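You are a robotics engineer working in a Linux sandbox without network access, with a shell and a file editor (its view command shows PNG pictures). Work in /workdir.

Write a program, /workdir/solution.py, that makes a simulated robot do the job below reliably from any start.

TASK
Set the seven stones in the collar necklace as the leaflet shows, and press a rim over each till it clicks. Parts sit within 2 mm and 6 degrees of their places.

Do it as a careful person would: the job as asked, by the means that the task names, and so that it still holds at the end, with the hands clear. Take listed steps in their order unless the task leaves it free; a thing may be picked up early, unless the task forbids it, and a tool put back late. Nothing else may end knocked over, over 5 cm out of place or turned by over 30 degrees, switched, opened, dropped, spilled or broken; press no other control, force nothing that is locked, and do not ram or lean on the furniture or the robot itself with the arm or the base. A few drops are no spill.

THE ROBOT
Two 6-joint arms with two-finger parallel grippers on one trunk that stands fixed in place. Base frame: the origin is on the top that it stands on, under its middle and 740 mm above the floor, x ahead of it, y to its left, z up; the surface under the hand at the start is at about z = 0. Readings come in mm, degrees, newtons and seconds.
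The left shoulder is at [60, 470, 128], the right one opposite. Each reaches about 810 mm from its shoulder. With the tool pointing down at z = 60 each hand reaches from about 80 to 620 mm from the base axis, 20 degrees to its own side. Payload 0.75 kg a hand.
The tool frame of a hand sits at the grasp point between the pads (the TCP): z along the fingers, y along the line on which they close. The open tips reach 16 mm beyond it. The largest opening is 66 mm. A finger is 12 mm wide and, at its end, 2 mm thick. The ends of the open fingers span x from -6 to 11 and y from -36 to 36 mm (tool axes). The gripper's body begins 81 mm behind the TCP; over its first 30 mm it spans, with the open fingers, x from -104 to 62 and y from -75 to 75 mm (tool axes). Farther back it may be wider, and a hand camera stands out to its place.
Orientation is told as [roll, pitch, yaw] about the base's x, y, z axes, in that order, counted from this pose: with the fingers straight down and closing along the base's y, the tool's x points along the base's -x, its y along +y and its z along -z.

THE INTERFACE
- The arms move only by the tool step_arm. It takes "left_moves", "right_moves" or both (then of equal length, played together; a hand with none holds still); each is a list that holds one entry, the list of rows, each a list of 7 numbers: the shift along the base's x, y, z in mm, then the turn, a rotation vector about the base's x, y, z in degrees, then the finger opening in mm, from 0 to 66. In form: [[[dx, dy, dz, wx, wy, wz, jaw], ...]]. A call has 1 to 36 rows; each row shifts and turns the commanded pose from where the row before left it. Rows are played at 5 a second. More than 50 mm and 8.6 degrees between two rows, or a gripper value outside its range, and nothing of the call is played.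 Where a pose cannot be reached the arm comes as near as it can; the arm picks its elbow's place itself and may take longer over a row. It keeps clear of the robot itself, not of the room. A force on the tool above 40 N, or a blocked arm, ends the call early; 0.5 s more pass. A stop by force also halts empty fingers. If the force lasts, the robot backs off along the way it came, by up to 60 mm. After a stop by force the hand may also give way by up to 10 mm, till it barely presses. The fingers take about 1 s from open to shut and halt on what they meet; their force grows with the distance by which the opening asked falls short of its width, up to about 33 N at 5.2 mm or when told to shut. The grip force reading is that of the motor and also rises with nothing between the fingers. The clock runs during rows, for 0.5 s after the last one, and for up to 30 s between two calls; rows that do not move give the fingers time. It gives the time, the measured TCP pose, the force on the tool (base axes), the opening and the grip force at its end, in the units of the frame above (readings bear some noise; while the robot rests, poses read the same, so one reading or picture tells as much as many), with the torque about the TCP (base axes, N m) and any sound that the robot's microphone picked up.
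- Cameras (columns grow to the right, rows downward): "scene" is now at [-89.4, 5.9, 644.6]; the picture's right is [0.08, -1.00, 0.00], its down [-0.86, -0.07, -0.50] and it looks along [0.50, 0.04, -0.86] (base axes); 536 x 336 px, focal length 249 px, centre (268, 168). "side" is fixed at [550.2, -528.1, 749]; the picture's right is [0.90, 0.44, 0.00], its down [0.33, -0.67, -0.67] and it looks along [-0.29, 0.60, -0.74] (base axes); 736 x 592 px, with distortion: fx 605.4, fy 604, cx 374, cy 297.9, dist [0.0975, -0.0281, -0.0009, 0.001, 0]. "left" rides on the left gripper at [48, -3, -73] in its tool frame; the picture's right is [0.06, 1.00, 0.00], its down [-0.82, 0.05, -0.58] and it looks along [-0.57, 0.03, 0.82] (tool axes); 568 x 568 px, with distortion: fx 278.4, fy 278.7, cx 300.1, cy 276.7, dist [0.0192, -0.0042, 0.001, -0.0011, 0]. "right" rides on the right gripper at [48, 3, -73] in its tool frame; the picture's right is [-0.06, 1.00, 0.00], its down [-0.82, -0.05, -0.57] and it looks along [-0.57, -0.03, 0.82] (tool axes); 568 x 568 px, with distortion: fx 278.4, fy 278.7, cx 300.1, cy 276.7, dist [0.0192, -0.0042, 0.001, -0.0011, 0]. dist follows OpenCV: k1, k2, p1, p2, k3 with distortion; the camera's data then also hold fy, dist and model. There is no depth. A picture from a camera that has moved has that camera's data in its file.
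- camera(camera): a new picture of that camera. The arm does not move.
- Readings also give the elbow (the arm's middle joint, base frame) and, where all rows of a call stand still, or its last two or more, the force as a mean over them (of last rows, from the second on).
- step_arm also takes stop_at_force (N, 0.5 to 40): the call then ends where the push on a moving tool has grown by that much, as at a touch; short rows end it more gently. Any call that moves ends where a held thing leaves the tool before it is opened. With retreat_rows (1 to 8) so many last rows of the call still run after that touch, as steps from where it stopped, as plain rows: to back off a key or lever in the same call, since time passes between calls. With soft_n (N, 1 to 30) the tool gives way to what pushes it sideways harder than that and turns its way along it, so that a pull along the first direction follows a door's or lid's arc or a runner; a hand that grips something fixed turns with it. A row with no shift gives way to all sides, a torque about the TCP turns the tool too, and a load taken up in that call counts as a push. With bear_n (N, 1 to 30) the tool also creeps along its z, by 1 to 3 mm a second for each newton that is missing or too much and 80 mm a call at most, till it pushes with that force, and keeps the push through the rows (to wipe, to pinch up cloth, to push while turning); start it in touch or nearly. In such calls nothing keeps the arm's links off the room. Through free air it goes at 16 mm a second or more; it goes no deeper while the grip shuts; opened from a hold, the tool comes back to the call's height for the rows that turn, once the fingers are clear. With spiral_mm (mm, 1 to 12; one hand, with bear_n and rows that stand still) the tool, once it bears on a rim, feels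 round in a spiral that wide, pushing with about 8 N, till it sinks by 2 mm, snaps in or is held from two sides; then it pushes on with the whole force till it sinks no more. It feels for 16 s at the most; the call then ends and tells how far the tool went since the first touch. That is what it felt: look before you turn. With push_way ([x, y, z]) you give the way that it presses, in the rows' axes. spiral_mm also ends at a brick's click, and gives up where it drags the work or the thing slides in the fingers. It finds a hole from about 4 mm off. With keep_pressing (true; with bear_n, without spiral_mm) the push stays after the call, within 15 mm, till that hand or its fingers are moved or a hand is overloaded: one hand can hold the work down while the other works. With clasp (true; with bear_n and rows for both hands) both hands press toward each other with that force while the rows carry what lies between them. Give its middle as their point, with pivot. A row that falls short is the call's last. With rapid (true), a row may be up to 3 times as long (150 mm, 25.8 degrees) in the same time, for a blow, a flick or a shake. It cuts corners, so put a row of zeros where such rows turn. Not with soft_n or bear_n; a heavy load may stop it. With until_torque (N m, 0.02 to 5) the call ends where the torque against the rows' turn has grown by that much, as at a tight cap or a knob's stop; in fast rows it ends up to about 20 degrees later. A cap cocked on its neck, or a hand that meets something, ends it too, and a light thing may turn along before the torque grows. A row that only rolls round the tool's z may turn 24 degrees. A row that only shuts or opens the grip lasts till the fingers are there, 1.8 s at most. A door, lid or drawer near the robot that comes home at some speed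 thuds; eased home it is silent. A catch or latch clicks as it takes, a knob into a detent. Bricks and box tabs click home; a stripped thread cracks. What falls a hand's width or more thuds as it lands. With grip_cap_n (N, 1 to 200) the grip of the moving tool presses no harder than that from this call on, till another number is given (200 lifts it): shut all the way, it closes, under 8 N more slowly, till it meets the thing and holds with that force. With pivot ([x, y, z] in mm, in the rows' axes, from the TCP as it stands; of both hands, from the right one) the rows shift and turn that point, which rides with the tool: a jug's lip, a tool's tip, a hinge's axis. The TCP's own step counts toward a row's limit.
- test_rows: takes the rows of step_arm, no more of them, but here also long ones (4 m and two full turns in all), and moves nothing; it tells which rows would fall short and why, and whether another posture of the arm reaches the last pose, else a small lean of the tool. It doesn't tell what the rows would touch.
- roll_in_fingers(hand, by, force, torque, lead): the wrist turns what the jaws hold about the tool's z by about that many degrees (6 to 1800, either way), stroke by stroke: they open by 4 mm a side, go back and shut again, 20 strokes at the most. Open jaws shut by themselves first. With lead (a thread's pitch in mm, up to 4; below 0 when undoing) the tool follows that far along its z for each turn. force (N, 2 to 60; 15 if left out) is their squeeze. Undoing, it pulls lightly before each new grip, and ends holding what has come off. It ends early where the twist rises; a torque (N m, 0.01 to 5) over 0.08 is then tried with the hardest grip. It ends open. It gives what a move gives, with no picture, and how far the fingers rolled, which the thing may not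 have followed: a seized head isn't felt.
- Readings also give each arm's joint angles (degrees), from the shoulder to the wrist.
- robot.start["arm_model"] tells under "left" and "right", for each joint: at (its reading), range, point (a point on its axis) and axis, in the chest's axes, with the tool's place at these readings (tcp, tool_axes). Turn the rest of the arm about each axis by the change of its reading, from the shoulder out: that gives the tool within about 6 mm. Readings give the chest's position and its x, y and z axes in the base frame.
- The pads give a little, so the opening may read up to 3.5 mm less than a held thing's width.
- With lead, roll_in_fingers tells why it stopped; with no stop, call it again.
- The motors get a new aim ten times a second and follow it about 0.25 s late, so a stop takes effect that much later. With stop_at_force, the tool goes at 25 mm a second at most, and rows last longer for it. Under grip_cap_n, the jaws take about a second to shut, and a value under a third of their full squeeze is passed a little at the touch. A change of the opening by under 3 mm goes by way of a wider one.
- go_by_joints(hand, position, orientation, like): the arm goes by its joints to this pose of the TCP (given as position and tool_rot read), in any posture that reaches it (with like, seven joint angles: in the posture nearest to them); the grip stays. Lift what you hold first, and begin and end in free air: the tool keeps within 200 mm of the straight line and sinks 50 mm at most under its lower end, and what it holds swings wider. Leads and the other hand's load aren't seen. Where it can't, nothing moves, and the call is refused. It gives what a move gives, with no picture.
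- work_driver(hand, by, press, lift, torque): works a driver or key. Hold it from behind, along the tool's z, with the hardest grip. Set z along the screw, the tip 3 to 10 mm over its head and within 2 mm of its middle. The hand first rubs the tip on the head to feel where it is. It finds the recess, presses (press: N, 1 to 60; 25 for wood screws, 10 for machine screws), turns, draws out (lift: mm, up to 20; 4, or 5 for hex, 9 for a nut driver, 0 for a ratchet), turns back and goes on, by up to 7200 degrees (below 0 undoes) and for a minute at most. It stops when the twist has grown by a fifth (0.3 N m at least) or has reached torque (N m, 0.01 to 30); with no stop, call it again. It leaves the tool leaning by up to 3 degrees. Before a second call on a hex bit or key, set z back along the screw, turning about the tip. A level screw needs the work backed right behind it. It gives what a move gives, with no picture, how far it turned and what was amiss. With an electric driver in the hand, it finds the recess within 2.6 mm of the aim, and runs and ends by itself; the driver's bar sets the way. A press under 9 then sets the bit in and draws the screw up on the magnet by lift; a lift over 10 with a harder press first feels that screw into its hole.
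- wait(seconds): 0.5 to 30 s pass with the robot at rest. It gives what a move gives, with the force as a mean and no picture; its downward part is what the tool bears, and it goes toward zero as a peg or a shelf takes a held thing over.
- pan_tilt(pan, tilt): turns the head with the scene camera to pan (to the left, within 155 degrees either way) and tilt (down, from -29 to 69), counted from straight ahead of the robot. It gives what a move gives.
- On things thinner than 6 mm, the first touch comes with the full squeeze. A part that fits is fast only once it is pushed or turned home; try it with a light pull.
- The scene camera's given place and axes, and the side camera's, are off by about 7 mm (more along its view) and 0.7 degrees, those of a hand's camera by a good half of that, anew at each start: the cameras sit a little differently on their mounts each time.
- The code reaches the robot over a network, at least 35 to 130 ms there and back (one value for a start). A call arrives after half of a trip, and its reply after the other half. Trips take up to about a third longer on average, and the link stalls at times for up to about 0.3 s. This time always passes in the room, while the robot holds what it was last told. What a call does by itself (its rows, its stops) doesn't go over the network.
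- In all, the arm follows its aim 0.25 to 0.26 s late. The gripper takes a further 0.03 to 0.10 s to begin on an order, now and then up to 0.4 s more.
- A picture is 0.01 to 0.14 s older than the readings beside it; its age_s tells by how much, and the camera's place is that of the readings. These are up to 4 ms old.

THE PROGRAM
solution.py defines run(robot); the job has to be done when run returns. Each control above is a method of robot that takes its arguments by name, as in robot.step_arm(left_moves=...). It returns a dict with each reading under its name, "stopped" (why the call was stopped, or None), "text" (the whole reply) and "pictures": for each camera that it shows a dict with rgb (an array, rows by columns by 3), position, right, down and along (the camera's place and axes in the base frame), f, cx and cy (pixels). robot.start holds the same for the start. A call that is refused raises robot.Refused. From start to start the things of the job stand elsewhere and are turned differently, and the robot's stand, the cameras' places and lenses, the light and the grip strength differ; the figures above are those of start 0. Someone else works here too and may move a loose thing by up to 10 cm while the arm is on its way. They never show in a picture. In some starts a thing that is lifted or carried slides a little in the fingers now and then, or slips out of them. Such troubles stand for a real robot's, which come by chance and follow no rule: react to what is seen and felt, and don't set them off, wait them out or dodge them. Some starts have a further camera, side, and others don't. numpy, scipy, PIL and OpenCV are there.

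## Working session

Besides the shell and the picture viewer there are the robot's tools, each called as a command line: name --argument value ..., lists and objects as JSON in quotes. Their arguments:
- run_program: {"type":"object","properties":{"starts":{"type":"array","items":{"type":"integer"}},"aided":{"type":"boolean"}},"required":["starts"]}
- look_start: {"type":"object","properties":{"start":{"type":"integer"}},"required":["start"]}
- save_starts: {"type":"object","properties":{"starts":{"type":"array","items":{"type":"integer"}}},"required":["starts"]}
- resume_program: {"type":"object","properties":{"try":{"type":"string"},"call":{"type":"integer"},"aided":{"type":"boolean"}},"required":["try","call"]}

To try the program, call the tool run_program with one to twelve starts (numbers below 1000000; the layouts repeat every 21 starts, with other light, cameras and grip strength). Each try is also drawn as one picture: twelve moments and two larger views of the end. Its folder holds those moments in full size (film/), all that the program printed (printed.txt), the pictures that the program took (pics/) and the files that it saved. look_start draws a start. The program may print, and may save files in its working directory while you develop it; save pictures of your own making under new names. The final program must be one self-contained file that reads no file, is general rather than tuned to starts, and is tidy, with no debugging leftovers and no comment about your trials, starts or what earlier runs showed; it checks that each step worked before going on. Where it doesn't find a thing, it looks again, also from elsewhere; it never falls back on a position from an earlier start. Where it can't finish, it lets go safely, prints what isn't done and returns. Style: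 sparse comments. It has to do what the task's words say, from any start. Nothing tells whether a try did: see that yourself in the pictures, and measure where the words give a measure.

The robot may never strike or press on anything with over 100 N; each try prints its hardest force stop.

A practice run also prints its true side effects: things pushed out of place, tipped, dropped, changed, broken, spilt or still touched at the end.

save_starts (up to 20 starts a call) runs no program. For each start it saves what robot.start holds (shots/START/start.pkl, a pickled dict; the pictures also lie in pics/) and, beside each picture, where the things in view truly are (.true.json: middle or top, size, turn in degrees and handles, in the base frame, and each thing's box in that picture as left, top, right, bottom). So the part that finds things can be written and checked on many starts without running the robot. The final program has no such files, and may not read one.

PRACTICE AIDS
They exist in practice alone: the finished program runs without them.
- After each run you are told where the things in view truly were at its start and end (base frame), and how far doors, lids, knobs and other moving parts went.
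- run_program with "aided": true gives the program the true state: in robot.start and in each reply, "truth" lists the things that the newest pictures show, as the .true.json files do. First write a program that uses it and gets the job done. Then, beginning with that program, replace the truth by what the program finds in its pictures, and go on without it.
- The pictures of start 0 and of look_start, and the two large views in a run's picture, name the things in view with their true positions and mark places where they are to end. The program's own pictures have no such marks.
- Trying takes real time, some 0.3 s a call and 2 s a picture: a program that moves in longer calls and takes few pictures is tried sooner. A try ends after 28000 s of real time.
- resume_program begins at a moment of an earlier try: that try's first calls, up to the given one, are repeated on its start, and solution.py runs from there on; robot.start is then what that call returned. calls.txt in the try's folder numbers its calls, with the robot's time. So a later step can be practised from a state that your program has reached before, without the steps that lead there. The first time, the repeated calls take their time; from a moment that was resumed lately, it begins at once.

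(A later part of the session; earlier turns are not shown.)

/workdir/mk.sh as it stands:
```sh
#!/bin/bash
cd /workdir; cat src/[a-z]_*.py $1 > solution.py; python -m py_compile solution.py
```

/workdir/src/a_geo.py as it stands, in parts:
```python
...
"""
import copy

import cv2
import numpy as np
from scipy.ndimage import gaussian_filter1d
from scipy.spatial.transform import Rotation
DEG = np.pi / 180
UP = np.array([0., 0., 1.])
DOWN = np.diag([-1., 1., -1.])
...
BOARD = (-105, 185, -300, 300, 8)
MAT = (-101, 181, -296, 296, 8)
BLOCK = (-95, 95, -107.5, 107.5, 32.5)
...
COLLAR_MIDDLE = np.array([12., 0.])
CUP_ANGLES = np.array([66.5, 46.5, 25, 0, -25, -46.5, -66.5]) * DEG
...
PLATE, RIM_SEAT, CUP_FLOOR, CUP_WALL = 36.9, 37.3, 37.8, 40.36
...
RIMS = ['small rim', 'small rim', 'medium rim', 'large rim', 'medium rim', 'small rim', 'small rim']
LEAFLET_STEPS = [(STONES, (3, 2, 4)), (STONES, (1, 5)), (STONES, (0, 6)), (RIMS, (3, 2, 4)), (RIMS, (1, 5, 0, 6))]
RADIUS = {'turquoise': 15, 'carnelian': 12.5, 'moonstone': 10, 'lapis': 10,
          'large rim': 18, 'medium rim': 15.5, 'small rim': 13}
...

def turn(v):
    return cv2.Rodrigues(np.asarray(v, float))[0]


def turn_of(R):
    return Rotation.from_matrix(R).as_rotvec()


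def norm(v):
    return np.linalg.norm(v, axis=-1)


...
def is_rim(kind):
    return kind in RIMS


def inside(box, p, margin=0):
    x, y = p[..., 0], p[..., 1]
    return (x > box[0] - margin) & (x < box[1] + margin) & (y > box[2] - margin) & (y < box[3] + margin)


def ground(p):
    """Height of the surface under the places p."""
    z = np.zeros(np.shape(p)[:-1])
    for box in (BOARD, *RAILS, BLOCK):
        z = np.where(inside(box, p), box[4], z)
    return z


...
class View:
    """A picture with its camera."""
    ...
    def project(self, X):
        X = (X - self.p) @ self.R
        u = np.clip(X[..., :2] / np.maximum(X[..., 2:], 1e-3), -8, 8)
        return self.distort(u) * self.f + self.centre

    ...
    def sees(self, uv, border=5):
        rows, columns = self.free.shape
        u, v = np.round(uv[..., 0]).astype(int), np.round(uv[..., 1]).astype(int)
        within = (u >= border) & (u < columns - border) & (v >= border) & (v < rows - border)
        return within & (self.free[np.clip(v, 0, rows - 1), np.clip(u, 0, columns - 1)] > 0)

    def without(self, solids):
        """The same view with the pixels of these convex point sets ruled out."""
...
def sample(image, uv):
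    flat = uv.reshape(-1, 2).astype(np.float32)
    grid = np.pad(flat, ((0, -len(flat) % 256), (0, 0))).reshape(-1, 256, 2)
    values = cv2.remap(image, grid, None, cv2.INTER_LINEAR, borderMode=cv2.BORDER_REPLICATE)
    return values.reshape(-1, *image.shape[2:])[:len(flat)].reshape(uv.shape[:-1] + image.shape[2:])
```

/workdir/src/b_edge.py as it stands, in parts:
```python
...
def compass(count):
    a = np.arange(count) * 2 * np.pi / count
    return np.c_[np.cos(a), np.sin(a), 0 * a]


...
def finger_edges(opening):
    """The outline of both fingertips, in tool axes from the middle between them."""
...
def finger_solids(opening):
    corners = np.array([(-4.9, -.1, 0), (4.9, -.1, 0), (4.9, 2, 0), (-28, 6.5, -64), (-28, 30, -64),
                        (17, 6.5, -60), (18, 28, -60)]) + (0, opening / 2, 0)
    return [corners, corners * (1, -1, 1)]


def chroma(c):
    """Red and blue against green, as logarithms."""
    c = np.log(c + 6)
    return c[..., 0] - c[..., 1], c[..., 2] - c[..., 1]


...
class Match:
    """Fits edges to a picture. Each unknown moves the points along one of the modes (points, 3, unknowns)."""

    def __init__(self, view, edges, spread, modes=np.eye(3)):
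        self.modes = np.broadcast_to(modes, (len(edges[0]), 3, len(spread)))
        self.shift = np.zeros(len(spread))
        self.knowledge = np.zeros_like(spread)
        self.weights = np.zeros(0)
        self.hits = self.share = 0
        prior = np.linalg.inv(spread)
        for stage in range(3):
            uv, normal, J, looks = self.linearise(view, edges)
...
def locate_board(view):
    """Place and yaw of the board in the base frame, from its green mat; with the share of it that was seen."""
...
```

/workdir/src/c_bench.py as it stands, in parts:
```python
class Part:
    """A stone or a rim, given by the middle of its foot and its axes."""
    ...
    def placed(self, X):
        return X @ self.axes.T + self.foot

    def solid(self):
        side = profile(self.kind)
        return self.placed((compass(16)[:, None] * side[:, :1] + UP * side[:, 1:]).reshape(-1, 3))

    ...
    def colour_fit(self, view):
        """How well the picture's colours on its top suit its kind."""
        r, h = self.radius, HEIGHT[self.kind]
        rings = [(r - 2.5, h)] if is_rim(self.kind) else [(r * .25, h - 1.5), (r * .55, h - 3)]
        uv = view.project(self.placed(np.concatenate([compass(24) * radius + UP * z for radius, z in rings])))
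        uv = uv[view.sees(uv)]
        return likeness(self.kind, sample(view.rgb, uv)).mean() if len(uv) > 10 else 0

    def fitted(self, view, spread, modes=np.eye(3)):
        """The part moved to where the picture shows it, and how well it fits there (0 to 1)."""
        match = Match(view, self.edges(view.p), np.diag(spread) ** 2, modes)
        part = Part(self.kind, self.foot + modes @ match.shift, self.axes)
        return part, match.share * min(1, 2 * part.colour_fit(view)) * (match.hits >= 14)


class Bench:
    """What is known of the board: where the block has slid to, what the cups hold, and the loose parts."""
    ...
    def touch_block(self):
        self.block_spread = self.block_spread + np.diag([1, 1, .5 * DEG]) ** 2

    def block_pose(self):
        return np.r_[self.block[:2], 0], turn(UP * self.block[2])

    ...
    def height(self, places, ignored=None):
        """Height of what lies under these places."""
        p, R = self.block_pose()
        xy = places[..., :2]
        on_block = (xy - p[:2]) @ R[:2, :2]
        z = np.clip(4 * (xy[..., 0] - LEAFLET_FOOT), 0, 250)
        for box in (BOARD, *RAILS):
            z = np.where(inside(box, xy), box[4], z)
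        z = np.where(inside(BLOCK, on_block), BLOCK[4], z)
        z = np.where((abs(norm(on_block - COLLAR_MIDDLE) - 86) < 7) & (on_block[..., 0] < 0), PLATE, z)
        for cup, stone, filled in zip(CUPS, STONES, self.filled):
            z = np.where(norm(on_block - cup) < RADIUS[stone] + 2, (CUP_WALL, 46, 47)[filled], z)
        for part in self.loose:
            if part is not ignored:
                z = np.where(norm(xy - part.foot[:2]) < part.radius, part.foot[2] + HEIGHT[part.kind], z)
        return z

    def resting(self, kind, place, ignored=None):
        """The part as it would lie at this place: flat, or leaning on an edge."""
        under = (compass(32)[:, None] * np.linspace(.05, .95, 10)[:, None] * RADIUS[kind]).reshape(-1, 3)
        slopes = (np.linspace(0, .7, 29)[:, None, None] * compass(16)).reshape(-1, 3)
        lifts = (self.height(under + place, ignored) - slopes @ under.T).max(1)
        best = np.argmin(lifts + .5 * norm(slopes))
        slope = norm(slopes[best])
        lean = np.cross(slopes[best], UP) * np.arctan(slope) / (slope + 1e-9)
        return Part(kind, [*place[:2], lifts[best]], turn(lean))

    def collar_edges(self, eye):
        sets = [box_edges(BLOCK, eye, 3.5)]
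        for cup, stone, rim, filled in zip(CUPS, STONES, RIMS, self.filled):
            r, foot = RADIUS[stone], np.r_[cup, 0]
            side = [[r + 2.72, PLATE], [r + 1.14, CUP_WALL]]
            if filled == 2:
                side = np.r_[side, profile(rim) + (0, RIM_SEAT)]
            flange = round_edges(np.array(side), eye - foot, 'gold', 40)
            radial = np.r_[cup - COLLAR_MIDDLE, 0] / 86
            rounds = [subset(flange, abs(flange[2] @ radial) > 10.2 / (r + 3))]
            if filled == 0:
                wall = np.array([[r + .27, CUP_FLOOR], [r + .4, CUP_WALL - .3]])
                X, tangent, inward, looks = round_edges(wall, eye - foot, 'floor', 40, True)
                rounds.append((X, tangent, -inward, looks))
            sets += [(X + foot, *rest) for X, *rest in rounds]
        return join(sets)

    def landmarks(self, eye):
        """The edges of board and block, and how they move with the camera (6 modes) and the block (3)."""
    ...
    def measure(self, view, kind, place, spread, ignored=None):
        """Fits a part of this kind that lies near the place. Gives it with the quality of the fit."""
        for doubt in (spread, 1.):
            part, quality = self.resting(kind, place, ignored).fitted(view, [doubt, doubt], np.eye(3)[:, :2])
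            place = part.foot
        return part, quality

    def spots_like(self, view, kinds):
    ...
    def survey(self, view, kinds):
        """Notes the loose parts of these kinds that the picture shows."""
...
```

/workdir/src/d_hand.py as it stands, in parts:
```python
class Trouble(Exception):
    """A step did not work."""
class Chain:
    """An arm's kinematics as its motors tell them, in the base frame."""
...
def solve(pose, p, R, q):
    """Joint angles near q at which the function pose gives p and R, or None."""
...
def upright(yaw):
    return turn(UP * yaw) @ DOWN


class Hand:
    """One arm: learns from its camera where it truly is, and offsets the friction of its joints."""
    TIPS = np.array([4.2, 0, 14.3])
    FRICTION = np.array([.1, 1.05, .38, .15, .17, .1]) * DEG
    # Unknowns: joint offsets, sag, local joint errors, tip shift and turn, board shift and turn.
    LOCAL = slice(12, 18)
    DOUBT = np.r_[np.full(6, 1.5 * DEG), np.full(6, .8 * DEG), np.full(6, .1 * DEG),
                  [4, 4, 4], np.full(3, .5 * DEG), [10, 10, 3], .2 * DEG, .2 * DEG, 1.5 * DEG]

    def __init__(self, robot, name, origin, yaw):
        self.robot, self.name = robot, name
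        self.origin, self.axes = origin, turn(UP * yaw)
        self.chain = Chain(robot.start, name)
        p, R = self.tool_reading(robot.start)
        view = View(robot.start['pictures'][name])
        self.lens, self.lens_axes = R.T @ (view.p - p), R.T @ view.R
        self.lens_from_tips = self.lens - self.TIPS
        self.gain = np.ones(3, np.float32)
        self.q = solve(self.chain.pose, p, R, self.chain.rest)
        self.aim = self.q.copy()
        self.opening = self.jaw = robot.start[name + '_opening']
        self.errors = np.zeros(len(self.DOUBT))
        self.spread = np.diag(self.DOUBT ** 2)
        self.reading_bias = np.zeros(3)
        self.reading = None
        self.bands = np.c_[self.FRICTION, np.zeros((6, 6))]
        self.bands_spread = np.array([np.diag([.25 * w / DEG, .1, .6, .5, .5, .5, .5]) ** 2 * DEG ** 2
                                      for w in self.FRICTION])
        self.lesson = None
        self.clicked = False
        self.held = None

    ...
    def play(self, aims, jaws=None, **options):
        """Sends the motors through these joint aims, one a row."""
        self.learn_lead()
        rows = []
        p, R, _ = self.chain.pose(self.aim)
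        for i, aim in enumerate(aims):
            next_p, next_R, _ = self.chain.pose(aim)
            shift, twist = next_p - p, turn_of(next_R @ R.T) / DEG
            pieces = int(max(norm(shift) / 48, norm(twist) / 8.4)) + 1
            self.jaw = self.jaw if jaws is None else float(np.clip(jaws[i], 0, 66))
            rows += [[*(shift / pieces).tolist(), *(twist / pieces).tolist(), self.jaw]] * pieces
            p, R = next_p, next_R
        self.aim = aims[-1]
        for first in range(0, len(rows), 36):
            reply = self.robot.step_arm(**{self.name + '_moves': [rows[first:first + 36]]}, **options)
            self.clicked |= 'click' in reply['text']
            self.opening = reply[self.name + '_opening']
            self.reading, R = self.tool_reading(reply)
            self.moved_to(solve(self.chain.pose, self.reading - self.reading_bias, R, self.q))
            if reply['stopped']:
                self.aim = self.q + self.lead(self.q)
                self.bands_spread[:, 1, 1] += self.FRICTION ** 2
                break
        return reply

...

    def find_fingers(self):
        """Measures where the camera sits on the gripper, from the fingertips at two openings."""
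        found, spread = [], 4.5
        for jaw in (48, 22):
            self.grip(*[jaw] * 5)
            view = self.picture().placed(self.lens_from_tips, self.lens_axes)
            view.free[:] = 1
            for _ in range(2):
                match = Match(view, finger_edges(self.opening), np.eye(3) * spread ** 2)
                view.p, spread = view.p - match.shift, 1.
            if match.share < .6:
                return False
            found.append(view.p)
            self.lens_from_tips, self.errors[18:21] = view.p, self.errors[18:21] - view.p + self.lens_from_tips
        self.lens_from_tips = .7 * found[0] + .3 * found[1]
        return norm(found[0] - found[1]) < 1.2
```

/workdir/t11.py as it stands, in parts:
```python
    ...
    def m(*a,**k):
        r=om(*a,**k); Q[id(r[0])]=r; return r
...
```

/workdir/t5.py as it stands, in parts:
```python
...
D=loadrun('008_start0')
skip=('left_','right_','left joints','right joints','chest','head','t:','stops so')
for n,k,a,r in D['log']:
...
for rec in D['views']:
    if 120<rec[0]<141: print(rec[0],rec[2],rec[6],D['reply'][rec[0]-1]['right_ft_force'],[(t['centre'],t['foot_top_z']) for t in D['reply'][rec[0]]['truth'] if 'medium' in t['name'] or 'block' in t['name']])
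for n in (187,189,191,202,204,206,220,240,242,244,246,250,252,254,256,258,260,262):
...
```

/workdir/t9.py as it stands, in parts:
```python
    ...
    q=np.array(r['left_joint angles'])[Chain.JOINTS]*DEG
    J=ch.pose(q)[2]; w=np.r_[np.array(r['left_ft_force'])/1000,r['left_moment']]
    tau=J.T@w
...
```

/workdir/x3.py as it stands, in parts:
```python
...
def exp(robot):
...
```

```bash
cd /workdir && python - <<'EOF'
p='/workdir/src/c_bench.py'; s=open(p).read()
s=s.replace('''        """The part moved to where the picture shows it, and how well it fits there (0 to 1)."""
        match = Match(view, self.edges(view.p), np.diag(spread) ** 2, modes)
        part = Part(self.kind, self.foot + modes @ match.shift, self.axes)
        return part, match.share * min(1, 2 * part.colour_fit(view)) * (match.hits >= 14)
''','''        """The part shifted level to where the picture shows it, and the share of its outline that was seen."""
        match = Match(view, self.edges(view.p), np.eye(2) * spread ** 2, np.eye(3)[:, :2])
        return Part(self.kind, self.foot + (*match.shift, 0), self.axes), match.share * (match.hits >= 14)
''').replace("def fitted(self, view, spread, modes=np.eye(3)):","def fitted(self, view, spread):")
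s=s.replace('''            part, quality = self.resting(kind, place, ignored).fitted(view, [doubt, doubt], np.eye(3)[:, :2])
            place = part.foot
        return part, quality
''','''            part, share = self.resting(kind, place, ignored).fitted(view, doubt)
            place = part.foot
        return part, share * min(1, 2 * part.colour_fit(view))
''')
s=s.replace('''            z = np.where(norm(on_block - cup) < RADIUS[stone] + 2, (CUP_WALL, 46, 47)[filled], z)
''','''            out = norm(on_block - cup) - RADIUS[stone]
            z = np.where(out < 2.7, RIM_SEAT + 8 if filled == 2 else PLATE, z)
            z = np.where(out < 1.2, np.maximum(z, CUP_WALL), z)
            z = np.where(out < .4, CUP_FLOOR + (np.clip(4 - out, 0, 11) if filled else 0), z)
''')
s=s.replace('''        under = (compass(32)[:, None] * np.linspace(.05, .95, 10)[:, None] * RADIUS[kind]).reshape(-1, 3)
''','''        radii = np.linspace(.9 if is_rim(kind) else .05, .95, 10) * RADIUS[kind]
        under = (compass(40)[:, None] * radii[:, None]).reshape(-1, 3)
''')
s=s.replace('''    def collar_edges(self, eye):''','''    def room(self, tips, R, opening, ignored=None):
        """How far (up to 5 mm) the gripper could shift sideways from this pose without touching anything."""
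        margins = np.arange(6)
        probes = (gripper_points(opening) @ R.T + tips)[:, None, None] + margins[:, None, None] * compass(8)
        touched = (self.height(probes, ignored) > probes[..., 2] - .3).any((0, 2))
        return margins[touched].min(initial=6) - 1

    def collar_edges(self, eye):''')
open(p,'w').write(s)

p='/workdir/src/b_edge.py'; s=open(p).read()
s=s.replace('''def chroma(c):''','''def gripper_points(opening):
    """Points on the open fingers and at the lower corners of the gripper's body."""
    fingers = [(x, side * (opening / 2 + y), -h) for h in (0, 3, 7, 12, 18, 26, 36) for side in (1, -1)
               for x in (-5 - .36 * h, 0, 5 + .2 * h) for y in (0, 2 + .43 * h)]
    return np.array(fingers + [(x, y, -95) for x in (-104, 62) for y in (-75, 75)] + [(70, 0, -65)])


def chroma(c):''')
open(p,'w').write(s)

p='/workdir/src/d_hand.py'; s=open(p).read()
head=s[:s.index('class Hand:')]
open(p,'w').write(head+'''class Friction:
    """Learns by how much each motor's aim has to lead its joint: friction, sag and the offset of the command."""
    BANDS = np.array([.08, 1.03, .42, .1, .14, .08]) * DEG
    SCATTER = np.array([.07, .11, .17, .08, .13, .13]) * DEG
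    COMMAND = slice(15, 21)

    def __init__(self, chain, q):
        self.chain = chain
        self.values = np.r_[self.BANDS, np.zeros(15)]
        doubt = np.r_[.12 * self.BANDS + .02 * DEG, np.array([.2, .7, .3, .2, .4, .2, .6, .2, .2]) * DEG,
                      3, 3, 6, DEG, DEG, DEG / 2]
        self.spread = np.diag(doubt ** 2)
        self.update(self.terms(q, np.zeros(6)), np.zeros(6), self.BANDS / 2 + .1 * DEG)

    def terms(self, q, way):
        _, R, J = self.chain.pose(q)
        sag, inverse = np.zeros((6, 3)), np.linalg.inv(J)
        sag[1, :2], sag[2, 2] = J[2, 1:3] / 300, J[2, 2] / 300
        return np.c_[np.diag(way), np.eye(6), sag, inverse[:, :3], inverse[:, 3:] @ R]

    def lead(self, q, way=0):
        return self.terms(q, np.zeros(6) + way) @ self.values

    def update(self, terms, misses, scatter):
        link = self.spread @ terms.T
        gain = link @ np.linalg.inv(terms @ link + np.diag(scatter ** 2))
        self.values += gain @ misses
        self.spread -= gain @ link.T

    def learn(self, goal, way, q, travelled):
        self.spread[6:12, 6:12] += np.eye(6) * (.02 * DEG + .002 * travelled) ** 2
        moved = abs(way) > .9
        self.update(self.terms(goal, way)[moved], (goal - q)[moved], self.SCATTER[moved])

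    def command_reset(self):
        self.values[self.COMMAND] = 0
        self.spread[self.COMMAND] = self.spread[:, self.COMMAND] = 0
        self.spread[6:12, 6:12] += np.diag(self.BANDS / 2 + .2 * DEG) ** 2
        self.spread[self.COMMAND, self.COMMAND] = np.diag([1, 1, 1, .1 * DEG, .1 * DEG, .1 * DEG]) ** 2


class Hand:
    """One arm. It learns from its camera where its fingertips truly are."""
    TIPS = np.array([4.2, 0, 14.3])
    # Unknowns: joint offsets, sag, local joint errors, tip shift and turn, board shift and turn.
    LOCAL = slice(12, 18)
    DOUBT = np.r_[np.full(6, 1.5 * DEG), np.full(6, .8 * DEG), np.full(6, .1 * DEG),
                  [4, 4, 4], np.full(3, .5 * DEG), [10, 10, 3], .2 * DEG, .2 * DEG, 1.5 * DEG]

    def __init__(self, robot, name, origin, yaw):
        self.robot, self.name, self.side = robot, name, 1 if name == 'left' else -1
        self.origin, self.axes = origin, turn(UP * yaw)
        self.chain = Chain(robot.start, name)
        p, R = self.tool_reading(robot.start)
        view = View(robot.start['pictures'][name])
        self.lens, self.lens_axes = R.T @ (view.p - p), R.T @ view.R
        self.lens_from_tips = self.lens - self.TIPS
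        self.gain = np.ones(3, np.float32)
        self.q = solve(self.chain.pose, p, R, self.chain.rest)
        self.aim = self.q.copy()
        self.friction = Friction(self.chain, self.q)
        self.lesson = None
        self.opening = self.jaw = robot.start[name + '_opening']
        self.errors = np.zeros(len(self.DOUBT))
        self.spread = np.diag(self.DOUBT ** 2)
        self.reading, self.reading_bias = p, np.zeros(3)
        self.snapped = False
        self.held = None

    def tool_reading(self, reply):
        R = Rotation.from_euler('xyz', reply[self.name + '_tool_rot'], degrees=True).as_matrix() @ DOWN
        return np.array(reply[self.name + '_position'], float), R

    def pose(self, q, errors=None):
        """Where the fingertips truly are at these motor angles, with the Jacobian."""
        e = self.errors if errors is None else errors
        lever = self.chain.pose(q)[2][2] / 500
        p, R, J = self.chain.pose(q + e[:6] + e[6:12] * lever + e[self.LOCAL])
        reach = R @ (self.TIPS + e[18:21])
        to_work = turn(e[27:]) @ self.axes.T
        J = np.r_[to_work @ (J[:3] + np.cross(J[3:].T, reach).T), to_work @ J[3:]]
        return to_work @ (p + reach - self.origin) + e[24:27], to_work @ R @ turn(e[21:24]), J

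    @property
    def tips(self):
        return self.pose(self.q)[0]

    @property
    def tool(self):
        return self.pose(self.q)[1]

    @property
    def yaw(self):
        forward, middle = -self.tool[:, 0], -40 * DEG * self.side
        return (np.arctan2(forward[1], forward[0]) - middle + np.pi) % (2 * np.pi) - np.pi + middle

    def distance(self, place):
        """How far out from the shoulder a place lies."""
        return norm((self.axes @ place + self.origin - self.chain.points[0])[:2])

    def load(self):
        """The held part, where it is now."""
        p, R, _ = self.pose(self.q)
        return Part(self.held.kind, R @ self.held.foot + p, R @ self.held.axes)

    def hold(self, part):
        p, R, _ = self.pose(self.q)
        self.held = Part(part.kind, R.T @ (part.foot - p), R.T @ part.axes)

    def moved_to(self, q):
        kept = np.exp(-norm(q - self.q) / (12 * DEG))
        self.errors[self.LOCAL] *= kept
        self.spread[self.LOCAL] *= kept
        self.spread[:, self.LOCAL] *= kept
        self.spread[self.LOCAL, self.LOCAL] += np.diag(self.DOUBT[self.LOCAL] ** 2 * (1.1 - kept ** 2))
        self.q = q

    def learn(self):
        if self.lesson:
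            goal, way, travelled = self.lesson
            self.friction.learn(goal, way, self.q, travelled)
        self.lesson = None

    def play(self, aims, jaws=None):
        """Sends the motors through these joint aims, one a row."""
        self.learn()
        rows = []
        p, R, _ = self.chain.pose(self.aim)
        for i, aim in enumerate(aims):
            next_p, next_R, _ = self.chain.pose(aim)
            shift, twist = next_p - p, turn_of(next_R @ R.T) / DEG
            pieces = int(max(norm(shift) / 48, norm(twist) / 8.4)) + 1
            self.jaw = self.jaw if jaws is None else float(np.clip(jaws[i], 0, 66))
            rows += [[*(shift / pieces).tolist(), *(twist / pieces).tolist(), self.jaw]] * pieces
            p, R = next_p, next_R
        self.aim = aims[-1]
        for first in range(0, len(rows), 36):
            reply = self.robot.step_arm(**{self.name + '_moves': [rows[first:first + 36]]})
            for sound in re.findall(r'\\b(snap|pop)\\b', reply['text']):
                self.snapped = sound == 'snap'
            self.opening = reply[self.name + '_opening']
            self.reading, R = self.tool_reading(reply)
            self.moved_to(solve(self.chain.pose, self.reading - self.reading_bias, R, self.q))
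            if reply['stopped'] or 'commanded pose is now' in reply['text']:
                self.aim = self.q.copy()
                self.friction.command_reset()
                raise Trouble(f'the {self.name} arm was stopped: {reply["stopped"]}')
            if self.held and self.opening < 2 * self.held.radius - 5:
                raise Trouble(f'the {self.held.kind} slipped out')

    def follow(self, path, jaw=None, learn=True):
        """Leads each joint along the path by its friction, then lets it rest in the middle of its dead band."""
        self.learn()
        steps = np.diff([self.q, *path], axis=0)
        way, aims = np.zeros(6), []
        for q, step in zip(path, steps):
            way = np.clip(way + step / (.02 * DEG), -1, 1)
            aims.append(q + self.friction.lead(q, way))
        aims += [aims[-1]] * 3 + [path[-1] + self.friction.lead(path[-1])]
        self.play(aims, None if jaw is None else [jaw] * len(aims))
        self.lesson = (path[-1], way, norm(steps.sum(0))) if learn else None

    def go(self, *legs, jaw=None, learn=True):
        """Moves upright along straight legs, each given as its end place and yaw."""
        path, q = [], self.q
        p0, yaw0 = self.tips, self.yaw
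        lean = turn_of(self.tool @ upright(yaw0).T)
        for p1, yaw1 in legs:
            length = norm(p1 - p0)
            count = int(max(length / 24, abs(yaw1 - yaw0) / (5.2 * DEG), np.sqrt(length) / 1.5)) + 1
            for s in (1 - np.cos(np.arange(1, count + 1) / count * np.pi)) / 2:
                q = solve(self.pose, p0 + s * (p1 - p0), turn(lean * (1 - s)) @ upright(yaw0 + s * (yaw1 - yaw0)), q)
                if q is None:
                    raise Trouble(f'the {self.name} hand cannot reach {np.round(p1)}')
                path.append(q)
            p0, yaw0, lean = p1, yaw1, np.zeros(3)
        self.follow(path, jaw, learn)

    def travel(self, place, yaw, jaw=None):
        """Goes up, across and down to a place."""
        tips, legs = self.tips, []
        if tips[2] < CARRY - 3:
            legs.append((np.r_[tips[:2], CARRY], self.yaw))
        legs.append((np.r_[place[:2], max(place[2], CARRY)], yaw))
        if place[2] < CARRY:
            legs.append((place, yaw))
        self.go(*legs, jaw=jaw)

    def nudge(self, place, learn=True):
        """A short, exact move by shoulder and wrist alone, which leans the hand a little."""
        p, _, J = self.pose(self.q)
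        step = np.zeros(6)
        step[[1, 3, 4]] = np.linalg.solve(J[:3, [1, 3, 4]], place - p)
        step[abs(step) < .03 * DEG] = 0
        count = int(norm(place - p) / 2) + 1
        self.follow([self.q + step * (i + 1) / count for i in range(count)], learn=learn)

    def settle(self, place, across, height):
        """Brings the fingertips within these tolerances of a place."""
        for attempt in range(8):
            miss = place - self.tips
            if norm(miss[:2]) < across * (1 + attempt / 8) and abs(miss[2]) < height * (1 + attempt / 8):
                return
            if norm(miss[:2]) > 3 or norm(self.tool[:2, 2]) > 1.2 * DEG:
                self.go((place, self.yaw))
            else:
                self.nudge(place)
        raise Trouble(f'the {self.name} hand does not settle')

    def press(self, force):
        """Pushes straight down with about this force, then eases off."""
        levers = -self.pose(self.q)[2][2]
        lead = self.friction.lead(self.q, np.sign(levers) * (abs(levers) > 100))
        aim = self.q + lead + levers * force / STIFFNESS
        self.play([(self.aim + aim) / 2] + [aim] * 3)
        self.play([self.q + self.friction.lead(self.q)] * 2)

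    def grip(self, *jaws):
        self.play([self.aim] * len(jaws), jaws)

    def release(self):
        width, self.held = self.opening, None
        self.grip(width - .5, width + 2.5, width + 5.5, width + 8, width + 8)

    def camera_pose(self, errors=None):
        p, R, _ = self.pose(self.q, errors)
        return p + R @ self.lens_from_tips, R @ self.lens_axes

    def picture(self):
        """A new picture, placed where the camera is believed to be, with the fingers ruled out."""
        view = View(self.robot.camera(camera=self.name)['pictures'][self.name])
        view.rgb *= self.gain
        R = view.R @ self.lens_axes.T
        p = view.p - R @ self.lens
        self.reading_bias += np.clip(.5 * (self.reading - p - self.reading_bias), -.5, .5)
        self.moved_to(solve(self.chain.pose, p, R, self.q))
        p, R, _ = self.pose(self.q)
        return view.placed(*self.camera_pose()).without(s @ R.T + p for s in finger_solids(self.opening))

    def locate(self, view, bench):
        """Corrects the believed poses of hand and block by a picture. Tells whether it matched."""
        p, R = self.camera_pose()
        slopes = []
        for change in np.diag(self.DOUBT * 1e-3):
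            next_p, next_R = self.camera_pose(self.errors + change)
            slopes.append(np.r_[p - next_p, turn_of(R @ next_R.T)] / change.max())
        link = self.spread @ np.array(slopes)
        spread = np.array(slopes).T @ link
        gain = link @ np.linalg.inv(spread)
        if self.held:
            view = view.without([self.load().solid()])
        errors, block = self.errors.copy(), bench.block
        for width in (2., .1):
            view = view.placed(*self.camera_pose(errors))
            edges, modes = bench.landmarks(view.p)
            doubt = block_diag(spread * width + np.diag(np.repeat([.3, .1 * DEG], 3)) ** 2, bench.block_spread)
            match = Match(view, edges, doubt, modes)
            if match.hits < 25 or match.share < .22:
                bench.block = block
                return False
            errors += gain @ match.shift[:6]
            bench.block = bench.block + match.shift[6:]
            if norm(match.shift[:3]) < 3 and norm(match.shift[3:6]) < DEG:
                break
        after = np.linalg.inv(np.linalg.inv(block_diag(spread, bench.block_spread)) + match.knowledge / 2)
        self.errors, bench.block_spread = errors, after[6:, 6:]
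        self.spread = self.spread - gain @ (spread - after[:6, :6]) @ gain.T
        return True

    def balance_colours(self, view):
        x, y = np.meshgrid(np.linspace(-90, 170, 40), np.linspace(-285, 285, 80))
        p = np.stack([x, y, np.full(x.shape, MAT[4])], -1)
        uv = view.project(p[(ground(p) == MAT[4]) & ~inside(BLOCK, p, 25)])
        red, blue = chroma(sample(view.rgb, uv[view.sees(uv)]))
        if len(red) > 50:
            self.gain *= np.exp([-.26 - np.median(red), 0, -.24 - np.median(blue)]).astype(np.float32)

    def find_fingers(self):
        """Measures where the camera sits on the gripper, from the fingertips at two openings."""
        found, lens, spread = [], self.lens_from_tips, 4.5
        for jaw in (48, 22):
            self.grip(*[jaw] * 5)
            view = self.picture().placed(lens, self.lens_axes)
            view.free[:] = 1
            for _ in range(2):
                match = Match(view, finger_edges(self.opening), np.eye(3) * spread ** 2)
                view.p, spread = view.p - match.shift, 1.
            if match.share < .6:
                return False
            lens = view.p
            found.append(lens)
        if norm(found[0] - found[1]) > 1.2:
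            return False
        lens = .7 * found[0] + .3 * found[1]
        self.errors[18:21] -= lens - self.lens_from_tips
        self.lens_from_tips = lens
        return True
''')
p='/workdir/src/a_geo.py'; s=open(p).read()
s=s.replace("import copy\n","import copy\nimport re\n").replace("from scipy.ndimage","from scipy.linalg import block_diag\nfrom scipy.ndimage")
s=s.replace('''

def turn(v):''','''
CARRY = 66
REACH = 571
STIFFNESS = np.array([460, 233, 460, 500, 500, 500]) * 1e3


def turn(v):''',1)
open(p,'w').write(s)
EOF
cat > src/e_job.py <<'EOF'


class Job:
    def __init__(self, robot):
        self.robot, self.bench = robot, Bench()
        origin, yaw = self.find_board()
        self.hands = [Hand(robot, name, origin, yaw) for name in ('left', 'right')]
        self.busy = set(self.hands)

    def find_board(self):
        picture = self.robot.start['pictures']['scene']
        for pan, tilt in ((0, 55), (20, 50), (-20, 50), (0, 40), (0, 65)):
            score, origin, yaw = locate_board(View(picture))
            if score > .6:
                return origin, yaw
            self.robot.pan_tilt(pan=pan, tilt=tilt)
            picture = self.robot.camera(camera='scene')['pictures']['scene']
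        raise Trouble('the work board is not in sight')

    def park(self, hand):
        hand.travel(np.array([-70, 285 * hand.side, 175.]), 0, jaw=66)
        self.busy.discard(hand)

    def use(self, hand):
        for other in self.busy - {hand}:
            self.park(other)
        self.busy.add(hand)

    def look(self, hand, must_match=True):
        view = hand.picture()
        if not hand.locate(view, self.bench) and must_match:
            raise Trouble(f'the {hand.name} camera does not recognise the board')
        return view.placed(*hand.camera_pose())

    def calibrate(self, hand):
        self.use(hand)
        for x, y, yaw in ((-50, 40, 0), (-70, 70, -15), (-30, 10, 10), (-80, 20, 0)):
            try:
                hand.travel(np.array([x, y * hand.side, 170.]), yaw * DEG * hand.side, jaw=66)
                hand.balance_colours(self.look(hand))
                hand.travel(np.array([x + 5, (y - 30) * hand.side, 95.]), yaw * DEG * hand.side)
                self.look(hand)
                if hand.find_fingers():
                    return
            except Trouble as trouble:
                print(trouble)
        raise Trouble(f'the {hand.name} hand cannot be calibrated')

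    def prepare(self):
        for hand in reversed(self.hands):
            self.calibrate(hand)
            self.park(hand)
            self.bench.survey(self.look(hand, False), RADIUS)

    def search(self, kind):
        """A loose part of this kind; looks round from place after place until one is known."""
        views = [(hand, view) for view in LOOKOUTS for hand in self.hands[::-1 if is_rim(kind) else 1]]
        for hand, (x, y, yaw) in views:
            if any(part.kind == kind for part in self.bench.loose):
                break
            self.use(hand)
            hand.travel(np.array([x, y * hand.side, 175.]), yaw * DEG * hand.side, jaw=66)
            self.bench.survey(self.look(hand, False), [kind])
        parts = [part for part in self.bench.loose if part.kind == kind]
        if not parts:
            raise Trouble(f'no {kind} is to be found')
        return min(parts, key=lambda part: norm(part.foot[:2]))

    def grasp_for(self, hand, part):
        """The fingertips' place and the yaw that leave the most room round a part."""
        opening, best = 2 * part.radius + 9, (-np.inf,)
        ahead = -part.foot[:2] / max(norm(part.foot[:2]), 120)
        for yaw in np.arange(-165, 91, 15) * DEG * hand.side:
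            R = upright(yaw)
            tips = part.foot + 3 * part.axes[:, 2] - UP * (0 if is_rim(part.kind) else .8)
            under = self.bench.height(gripper_points(opening - 6)[:12] @ R.T + tips, part).max()
            lift = np.clip(under + .7 - tips[2], 0, 1.5)
            merit = (self.bench.room(tips + UP * lift, R, opening, part) - lift - 15 * abs(R[:, 1] @ part.axes[:, 2])
                     - 1.5 * R[:2, 0] @ ahead - .7 * np.sin(yaw * hand.side))
            best = max(best, (merit, yaw, tips + UP * lift), key=lambda choice: choice[0])
        return best[2], best[1]

    def pick(self, hand, part):
        self.use(hand)
        bench, kind, width = self.bench, part.kind, 2 * part.radius
        tips, yaw = self.grasp_for(hand, part)
        hand.travel(tips + UP * 24, yaw, jaw=width + 9)
        view = self.look(hand, False)
        bench.loose.remove(part)
        kinds = dict.fromkeys(RIMS) if is_rim(kind) else [kind]
        seen, quality = max((bench.measure(view, k, part.foot, 2.5) for k in kinds), key=lambda fit: fit[1])
        if quality < .4:
            bench.survey(view, [kind])
            raise Trouble(f'the {kind} is no longer where it was')
        bench.loose.append(seen)
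        if seen.kind != kind:
            raise Trouble(f'this is a {seen.kind}, not a {kind}')
        tips, best_yaw = self.grasp_for(hand, seen)
        if seen.tilt > LEVEL or bench.room(tips, upright(yaw), width + 9, seen) < 2:
            yaw = best_yaw
        if norm((tips - hand.tips)[:2]) > 3 or abs(yaw - hand.yaw) > 10 * DEG:
            hand.go((tips + UP * 18, yaw))
            seen = bench.loose[-1] = bench.measure(self.look(hand, False), kind, seen.foot, 1.5, seen)[0]
            tips = np.r_[(seen.foot + 3 * seen.axes[:, 2])[:2], tips[2]]
        hand.go((tips + UP, yaw))
        hand.settle(tips, 1., .6)
        hand.grip(width + 6, width + 2, width - 2, width - 6, 0, 0, 0)
        if abs(hand.opening - width + 1.4) > 1.6:
            raise Trouble(f'the fingers did not close on a {kind}')
        bench.loose.remove(seen)
        hand.hold(seen)
        hand.held.foot[1] = 0

    def check_load(self, hand, view):
        """Refines where the part sits between the fingers. Tells whether it still sits as it was gripped."""
        load = hand.load()
        seen, share = load.fitted(view, 1.2)
        shift = hand.tool.T @ (seen.foot - load.foot)
        if share > .3:
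            hand.held.foot[0] += shift[0] / 2
        return share > .3 and norm(shift) < 1.5

    def lower(self, hand, foot, across):
        hand.settle(foot - hand.tool @ hand.held.foot, across, 1.)

    def put_down(self, hand):
        """Lays the held part on a free, level place that both hands reach."""
        load, bench = hand.load(), self.bench
        p, R = bench.block_pose()
        spots = [R @ (np.r_[COLLAR_MIDDLE, 0] + r * way) + p for r in (0, 16, 32) for way in compass(12)]
        spots += [np.array([BOARD[0] - 38, y, 0.]) for y in range(-120, 121, 20)]
        spots = [np.r_[spot[:2], bench.height(spot)] for spot in spots
                 if all(norm((part.foot - spot)[:2]) > 55 for part in bench.loose)]
        spot = min(spots, key=lambda s: max(other.distance(s) for other in self.hands) + 70 * (s[2] == 0))
        rise = load.radius * np.sin(load.tilt)
        yaw = -90 * DEG * hand.side if spot[2] else 0
        hand.travel(spot + UP * (rise + hand.held.foot[2] + 10), yaw)
        self.look(hand, False)
        hand.nudge(hand.tips + UP * (spot[2] + rise - .3 - hand.load().foot[2]), learn=False)
        bench.loose.append(Part(load.kind, np.r_[hand.load().foot[:2], spot[2]]))
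        hand.release()
        bench.touch_block()

    def insert(self, hand, i):
        """Puts the held stone into its cup, or presses the held rim over its stone."""
        bench, kind = self.bench, hand.held.kind
        yaw = -90 * DEG * hand.side - CUP_ANGLES[i] + bench.block[2]
        hand.travel(bench.seat(i, kind) + UP * (18 if is_rim(kind) else 12) - upright(yaw) @ hand.held.foot, yaw)
        if not self.check_load(hand, self.look(hand)):
            return self.put_down(hand)
        hover = UP * (7 if is_rim(kind) else 4.5)
        hand.go((bench.seat(i, kind) + hover - upright(yaw) @ hand.held.foot, yaw))
        self.look(hand)
        self.lower(hand, bench.seat(i, kind) + hover, .6)
        hand.snapped = False
        hand.nudge(bench.seat(i, kind) - UP * .5 * is_rim(kind) - hand.tool @ hand.held.foot, learn=False)
        bench.touch_block()
        if is_rim(kind):
            for force in (2, 5, 9):
                if not hand.snapped:
                    hand.press(force)
            if not hand.snapped:
                raise Trouble(f'the {kind} did not click')
        hand.release()
        bench.filled[i] += 1
        hand.go((hand.tips + UP * 20, yaw))
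        seen, quality = self.seated(self.look(hand), i, kind)
        if quality < .35 or norm(seen.foot - bench.seat(i, kind)) > 1.5 or is_rim(kind) and not hand.snapped:
            bench.filled[i] -= 1
            bench.loose.append(seen)
            raise Trouble(f'the {kind} does not sit in its place')

    def seated(self, view, i, kind):
        return Part(kind, self.bench.seat(i, kind)).fitted(view, 1.)

    def step(self, i, kind):
        """Takes a part one move nearer to its place."""
        part, seat = self.search(kind), self.bench.seat(i, kind)
        hand = min(self.hands, key=lambda h: max(h.distance(part.foot), h.distance(seat)))
        direct = max(hand.distance(part.foot), hand.distance(seat)) < REACH
        if not direct:
            hand = min(self.hands, key=lambda h: h.distance(part.foot))
        try:
            self.pick(hand, part)
            if direct and hand.load().tilt < LEVEL:
                self.insert(hand, i)
            else:
                self.put_down(hand)
        except Trouble as trouble:
            print(trouble)
            self.recover(hand, kind)

    def recover(self, hand, kind):
        """Empties the hand and looks for what it had."""
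        if hand.held and hand.opening > 2 * hand.held.radius - 5:
            return self.put_down(hand)
        lost, hand.held = hand.held, None
        if hand.jaw == 0:
            hand.release()
        if lost:
            hand.travel(np.r_[hand.tips[:2], 130], hand.yaw, jaw=66)
            self.bench.survey(self.look(hand, False), [kind])

    def work(self):
        self.prepare()
        for kinds, cups in LEAFLET_STEPS:
            for i in cups:
                for _ in range(10):
                    if self.bench.filled[i] <= is_rim(kinds[i]):
                        self.step(i, kinds[i])
                if self.bench.filled[i] <= is_rim(kinds[i]):
                    raise Trouble(f'the {kinds[i]} will not go into place {i + 1}')

    def finish(self):
        for hand in list(self.busy):
            self.park(hand)


def run(robot):
    job = Job(robot)
    try:
        job.work()
    except Trouble as trouble:
        print('Not done:', trouble)
    job.finish()
EOF
python - <<'EOF'
p='/workdir/src/a_geo.py'; s=open(p).read()
s=s.replace("REACH = 571\n","REACH = 571\nLEVEL = 3 * DEG\nLOOKOUTS = [(-70, 200, 0), (-70, 60, 0), (40, 160, -150), (-10, 300, 50), (60, 330, -80)]\n")
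open(p,'w').write(s)
EOF
cat > src/z_dev.py <<'EOF'


import pickle as _pk, time as _time, traceback as _tb
np.set_printoptions(precision=2,suppress=True,linewidth=200)
class Rec:
    def __init__(s,robot):
        s.r=robot; s.start=robot.start; s.Refused=robot.Refused; s.n=0; s.log=[]; s.truth=robot.start.get('truth'); s.last=robot.start; s.views=[]; s.lessons=[]; s.pics=0
    def __getattr__(s,k):
        f=getattr(s.r,k)
        def g(**a):
            s.n+=1; r=f(**a); s.pics+=k=='camera'
            if r.get('truth'): s.truth=r['truth']
            if 't' in r: s.last=r
            rr=dict(r); rr['pictures']={c:{x:y for x,y in p.items() if x!='rgb'} for c,p in (r.get('pictures') or {}).items()}
            s.log.append((s.n,k,a,rr))
            if k=='step_arm':
                for line in r.get('text','').splitlines():
                    if not line.startswith(('left_','right_','left joints','right joints','chest','head ','t:','stops so')): print('   TEXT',s.n,line[:250])
            return r
        return g
    def dump(s,**extra): _pk.dump(dict(log=s.log,views=s.views,lessons=s.lessons,**extra),open('log.pkl','wb'))
def _wrap(cls,name):
    def deco(g):
        f=getattr(cls,name); setattr(cls,name,lambda self,*a,**k:g(f,self,*a,**k))
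    return deco
_M=[None]; _tag=['']; _R=[None]
@_wrap(Match,'__init__')
def _(f,s,*a,**k):
    f(s,*a,**k)
    if len(s.shift)==9: _M[0]=s
@_wrap(Hand,'locate')
def _(f,h,view,bench):
    before=h.tips; ok=f(h,view,bench); r=h.robot; m=_M[0]
    print(f'  {r.n} look {h.name[0]}','' if ok else 'LOST','tips',h.tips,'yaw %.0f'%(h.yaw/DEG),'lean',h.tool[:2,2]/DEG,'corr',h.tips-before,m.hits,'%.2f'%m.share,'blk',bench.block*[1,1,1/DEG],'op',h.opening)
    r.views.append((r.n,h.name,_tag[0],*h.camera_pose(),h.gain.copy(),h.tips,h.tool,h.opening,h.load().__dict__ if h.held else None,bench.block.copy(),list(bench.filled),[p.__dict__ for p in bench.loose]))
    return ok
@_wrap(Hand,'follow')
def _(f,h,path,jaw=None,learn=True):
    goal=h.pose(path[-1])[0]; d=norm(goal-h.tips); q0=h.q.copy(); f(h,path,jaw,learn); r=h.robot
    print(f'    {r.n} move {h.name[0]} d={d:.1f} miss',h.tips-goal,'F',r.last[h.name+'_ft_force'],'' if learn else 'contact')
    r.lessons.append((r.n,h.name,q0,path[-1],h.q.copy(),learn))
@_wrap(Hand,'press')
def _(f,h,force):
    z=h.tips; f(h,force); print(f'    {h.robot.n} PRESS',force,h.tips-z,h.robot.log[-2][3][h.name+'_ft_force'])
@_wrap(Hand,'find_fingers')
def _(f,h):
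    ok=f(h); print('  fingers',ok,h.lens_from_tips-h.lens+h.TIPS,'gain',h.gain); return ok
@_wrap(Hand,'release')
def _(f,h):
    print('  release at',h.load().foot if h.held else None,'tips',h.tips); f(h)
@_wrap(Hand,'hold')
def _(f,h,part):
    f(h,part); print('  hold',part.kind,part.foot,'tilt %.0f'%(part.tilt/DEG),'offset',h.held.foot,'op',h.opening)
@_wrap(Bench,'survey')
def _(f,b,view,kinds,*a,**k):
    f(b,view,kinds,*a,**k); print('  survey',[(p.kind[:6],*p.foot.round().astype(int).tolist(),int(p.tilt/DEG)) for p in b.loose])
@_wrap(Part,'fitted')
def _(f,p,view,spread):
    import sys
    r=f(p,view,spread); who=sys._getframe(2).f_code.co_name
    if who!='measure': print('  fit',who,p.kind,'shift',r[0].foot-p.foot,'share %.2f'%r[1],_truth(p))
    return r
def _truth(p):
    r=_R[0]
    if not r.truth: return ''
    B=[t['centre'] for t in r.start['truth'] if 'block' in t['name']][0]
    c=[(np.r_[np.subtract(t['centre'][:2],B[:2]),t['foot_top_z'][0]],t['tilt']) for t in r.truth if t['name'].replace(' bezel','').startswith(p.kind)]
    if not c: return ''
    c=min(c,key=lambda c:norm(c[0]-p.foot)); return f'truth-model {c[0]-p.foot} tilt {c[1]}'
for _n in('pick','insert','put_down','recover','search','calibrate'):
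    @_wrap(Job,_n)
    def _(f,j,*a,_n=_n):
        r=j.robot; _tag[0]=_n
        if _n!='search': print(f'{r.n} t={r.last["t"]:.0f} {_n.upper()}',*[getattr(x,'name',None) or (f'{x.kind} {x.foot}' if isinstance(x,Part) else x) for x in a],j.bench.seat(a[1],a[0].held.kind) if _n=='insert' else '')
        return f(j,*a)
_run=run
def run(robot):
    _R[0]=robot=Rec(robot); t=_time.time()
    try: _run(robot)
    except Exception: _tb.print_exc(); print(_tb.format_exc())
    finally: robot.dump(); print('END calls',robot.n,'pics',robot.pics,'sim %.0f'%robot.last['t'],'real %.0f'%(_time.time()-t),'cpu %.0f'%_time.process_time())
EOF
./mk.sh; python t11.py | tail -8
```

```text
273 3 0
turquoise 11 [ 0.72 -0.06  0.57] [0.81 0.66 1.8 ] [2.01 1.77 6.27] q [0.89 0.92 1.  ]
carnelian 58 [0.22 0.28 0.2 ] [0.2  0.26 0.  ] [0.59 0.97 0.2 ] q [0.88 0.94 1.  ]
moonstone 39 [-0.06  0.07  0.2 ] [0.08 0.24 0.  ] [0.27 0.62 0.2 ] q [0.84 0.92 1.  ]
lapis 36 [-0.03  0.23  0.2 ] [0.1  0.11 0.  ] [0.24 0.46 0.2 ] q [0.77 0.87 0.95]
large rim 19 [-0.28 -0.01  0.2 ] [0.76 0.46 0.  ] [3.5  1.88 0.2 ] q [0.56 0.67 0.79]
medium rim 41 [-0.14  0.06  0.2 ] [0.19 1.03 0.  ] [0.9  4.67 0.2 ] q [0.62 0.65 0.79]
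small rim 69 [-0.14  0.56  0.2 ] [0.71 1.39 0.  ] [3.04 4.27 0.2 ] q [0.5  0.57 0.79]
```

run_program --starts '[0]' --aided true

```text
start 0: the program ran to its end; ended at 568 s after 282 calls; force stops 0; side effects: none; picture: runs/010_start0/film.png
truly, at the start (base frame, mm): turquoise cabochon middle [186.0, 225.0, 14.0], turned -118.0 degrees; carnelian cabochon middle [340.0, 248.0, 22.0], turned 127.0 degrees; carnelian cabochon middle [340.0, 124.0, 22.0], turned 164.0 degrees; moonstone cabochon middle [250.0, 209.0, 22.0], turned -159.0 degrees; moonstone cabochon middle [250.0, 117.0, 22.0], turned -122.0 degrees; lapis cabochon middle [250.0, 163.0, 22.0], turned -85.0 degrees; lapis cabochon middle [250.0, 255.0, 22.0], turned -48.0 degrees; large bezel rim middle [340.0, -226.0, 20.0], turned 90.0 degrees; medium bezel rim middle [340.0, -164.0, 20.0], turned 90.0 degrees; medium bezel rim middle [340.0, -288.0, 20.0], turned 90.0 degrees; small bezel rim middle [250.0, -295.0, 20.0], turned 90.0 degrees; small bezel rim middle [250.0, -249.0, 20.0], turned 90.0 degrees; small bezel rim middle [250.0, -203.0, 20.0], turned 90.0 degrees; small bezel rim middle [250.0, -157.0, 20.0], turned 90.0 degrees; collar setting block middle [285.0, -20.0, 24.0], turned -90.0 degrees; green work board middle [325.0, -20.0, 8.0], turned -90.0 degrees
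truly, at the end (base frame, mm): turquoise cabochon middle [211.0, -21.0, 44.0], turned -134.0 degrees; carnelian cabochon middle [219.0, 16.0, 43.0], turned 118.0 degrees; carnelian cabochon middle [219.0, -56.0, 43.0], turned -156.0 degrees; moonstone cabochon middle [238.0, -83.0, 43.0], turned -97.0 degrees; moonstone cabochon middle [237.0, 42.0, 43.0], turned 176.0 degrees; lapis cabochon middle [262.0, 59.0, 43.0], turned -154.0 degrees; lapis cabochon middle [263.0, -99.0, 43.0], turned 33.0 degrees; large bezel rim middle [211.0, -20.0, 41.0], turned 76.0 degrees; medium bezel rim middle [219.0, -57.0, 41.0], turned 101.0 degrees; medium bezel rim middle [219.0, 16.0, 41.0], turned 50.0 degrees; small bezel rim middle [263.0, -99.0, 41.0], turned 157.0 degrees; small bezel rim middle [262.0, 59.0, 41.0], turned 9.0 degrees; small bezel rim middle [238.0, -83.0, 41.0], turned 137.0 degrees; small bezel rim middle [237.0, 42.0, 41.0], turned 58.0 degrees; purple cloth middle [327.0, -473.0, 0.0], its own corners [[199.0, -343.0, 1.0], [195.0, -592.0, 1.0], [447.0, -599.0, 1.0], [451.0, -350.0, 2.0]], 100% lying open; collar setting block middle [285.0, -20.0, 24.0], turned -90.0 degrees
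 24.8
  fit check_load small rim shift [0.44 0.03 0.  ] share 0.74 truth-model [ 0.17  0.   -1.23] tilt 1
    259 move l d=11.7 miss [-0.5  -0.36  0.12] F [-3.3, 8.4, -3.7] 
  260 look l  tips [-22.92  79.09  48.5 ] yaw -157 lean [-0.12  0.25] corr [-0.01  0.13 -0.1 ] 85 0.79 blk [-0.34 -0.02 -0.12] op 24.8
   TEXT 261 heard: snap
    261 move l d=7.6 miss [-0.11  0.07  1.39] F [-1.2, 2.0, -2.2] contact
  release at [-22.6   79.06  38.18] tips [-22.5   79.04  42.33]
    263 move l d=20.0 miss [-0.08 -2.75 -0.49] F [3.9, -9.2, 0.6] 
  264 look l  tips [-22.05  76.08  61.94] yaw -157 lean [ 0.1  -0.16] corr [-0.02 -0.29  0.2 ] 111 0.80 blk [-0.23 -0.19 -0.  ] op 33.1
  fit seated small rim shift [-0.79 -0.46  0.  ] share 0.78 truth-model [-0.48  0.32  0.7 ] tilt 0
264 t=522 PICK right small rim [ -35.29 -274.95   16.2 ] 
    266 move l d=242.3 miss [-0.43 -0.47  3.19] F [-2.6, 3.2, 0.2] 
    267 move r d=138.7 miss [-1.05 -2.73 -2.99] F [4.7, 3.3, -0.6] 
  268 look r  tips [ -36.44 -277.57   40.38] yaw 90 lean [-0.48 -0.47] corr [ 0.17 -0.16  0.05] 353 0.57 blk [-0.25 -0.48  0.04] op 34.9
    269 move r d=20.4 miss [-0.45  0.57 -0.3 ] F [2.3, 2.8, -1.5] 
    270 move r d=1.0 miss [-0.63  0.53 -0.29] F [2.1, 2.6, 0.0] 
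  hold small rim [ -35.16 -274.97   16.2 ] tilt 0 offset [ 0.83 -0.85  2.91] op 24.8
271 t=543 INSERT right 6 [-22.49 -79.36  37.3 ]
    272 move r d=199.4 miss [1.35 1.11 0.94] F [4.5, 7.0, 1.2] 
  273 look r  tips [-22.28 -78.14  59.24] yaw 156 lean [0.16 0.39] corr [ 0.26 -0.34  0.18] 90 0.77 blk [-0.28 -0.44  0.05] op 24.8
  fit check_load small rim shift [0.18 0.04 0.  ] share 0.78 truth-model [-0.48  0.45 -0.33] tilt 0
    274 move r d=12.1 miss [-0.42 -0.4   0.81] F [0.0, 0.1, 0.5] 
  275 look r  tips [-23.77 -79.33  48.25] yaw 157 lean [0.01 0.16] corr [-0.11 -0.01  0.04] 82 0.77 blk [-0.27 -0.47  0.07] op 24.8
    276 move r d=1.2 miss [-0.21 -0.27 -0.46] F [0.9, 1.3, -1.0] 
   TEXT 277 heard: snap
    277 move r d=7.1 miss [0.23 0.18 0.82] F [-4.5, -9.0, -6.1] contact
  release at [-22.34 -79.22  37.61] tips [-23.17 -78.83  40.52]
    279 move r d=20.0 miss [-0.22  1.46 -0.2 ] F [4.5, 6.7, 0.8] 
  280 look r  tips [-23.17 -77.48  60.41] yaw 157 lean [-0.12  0.16] corr [ 0.15 -0.07  0.23] 106 0.77 blk [-0.43 -0.55  0.1 ] op 33.3
  fit seated small rim shift [-0.4   0.48  0.  ] share 0.78 truth-model [0.58 0.46 0.7 ] tilt 0
    282 move r d=241.6 miss [-1.03  1.39  0.89] F [1.2, -2.1, 0.9] 
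END calls 282 pics 74 sim 568 real 720 cpu 17
```

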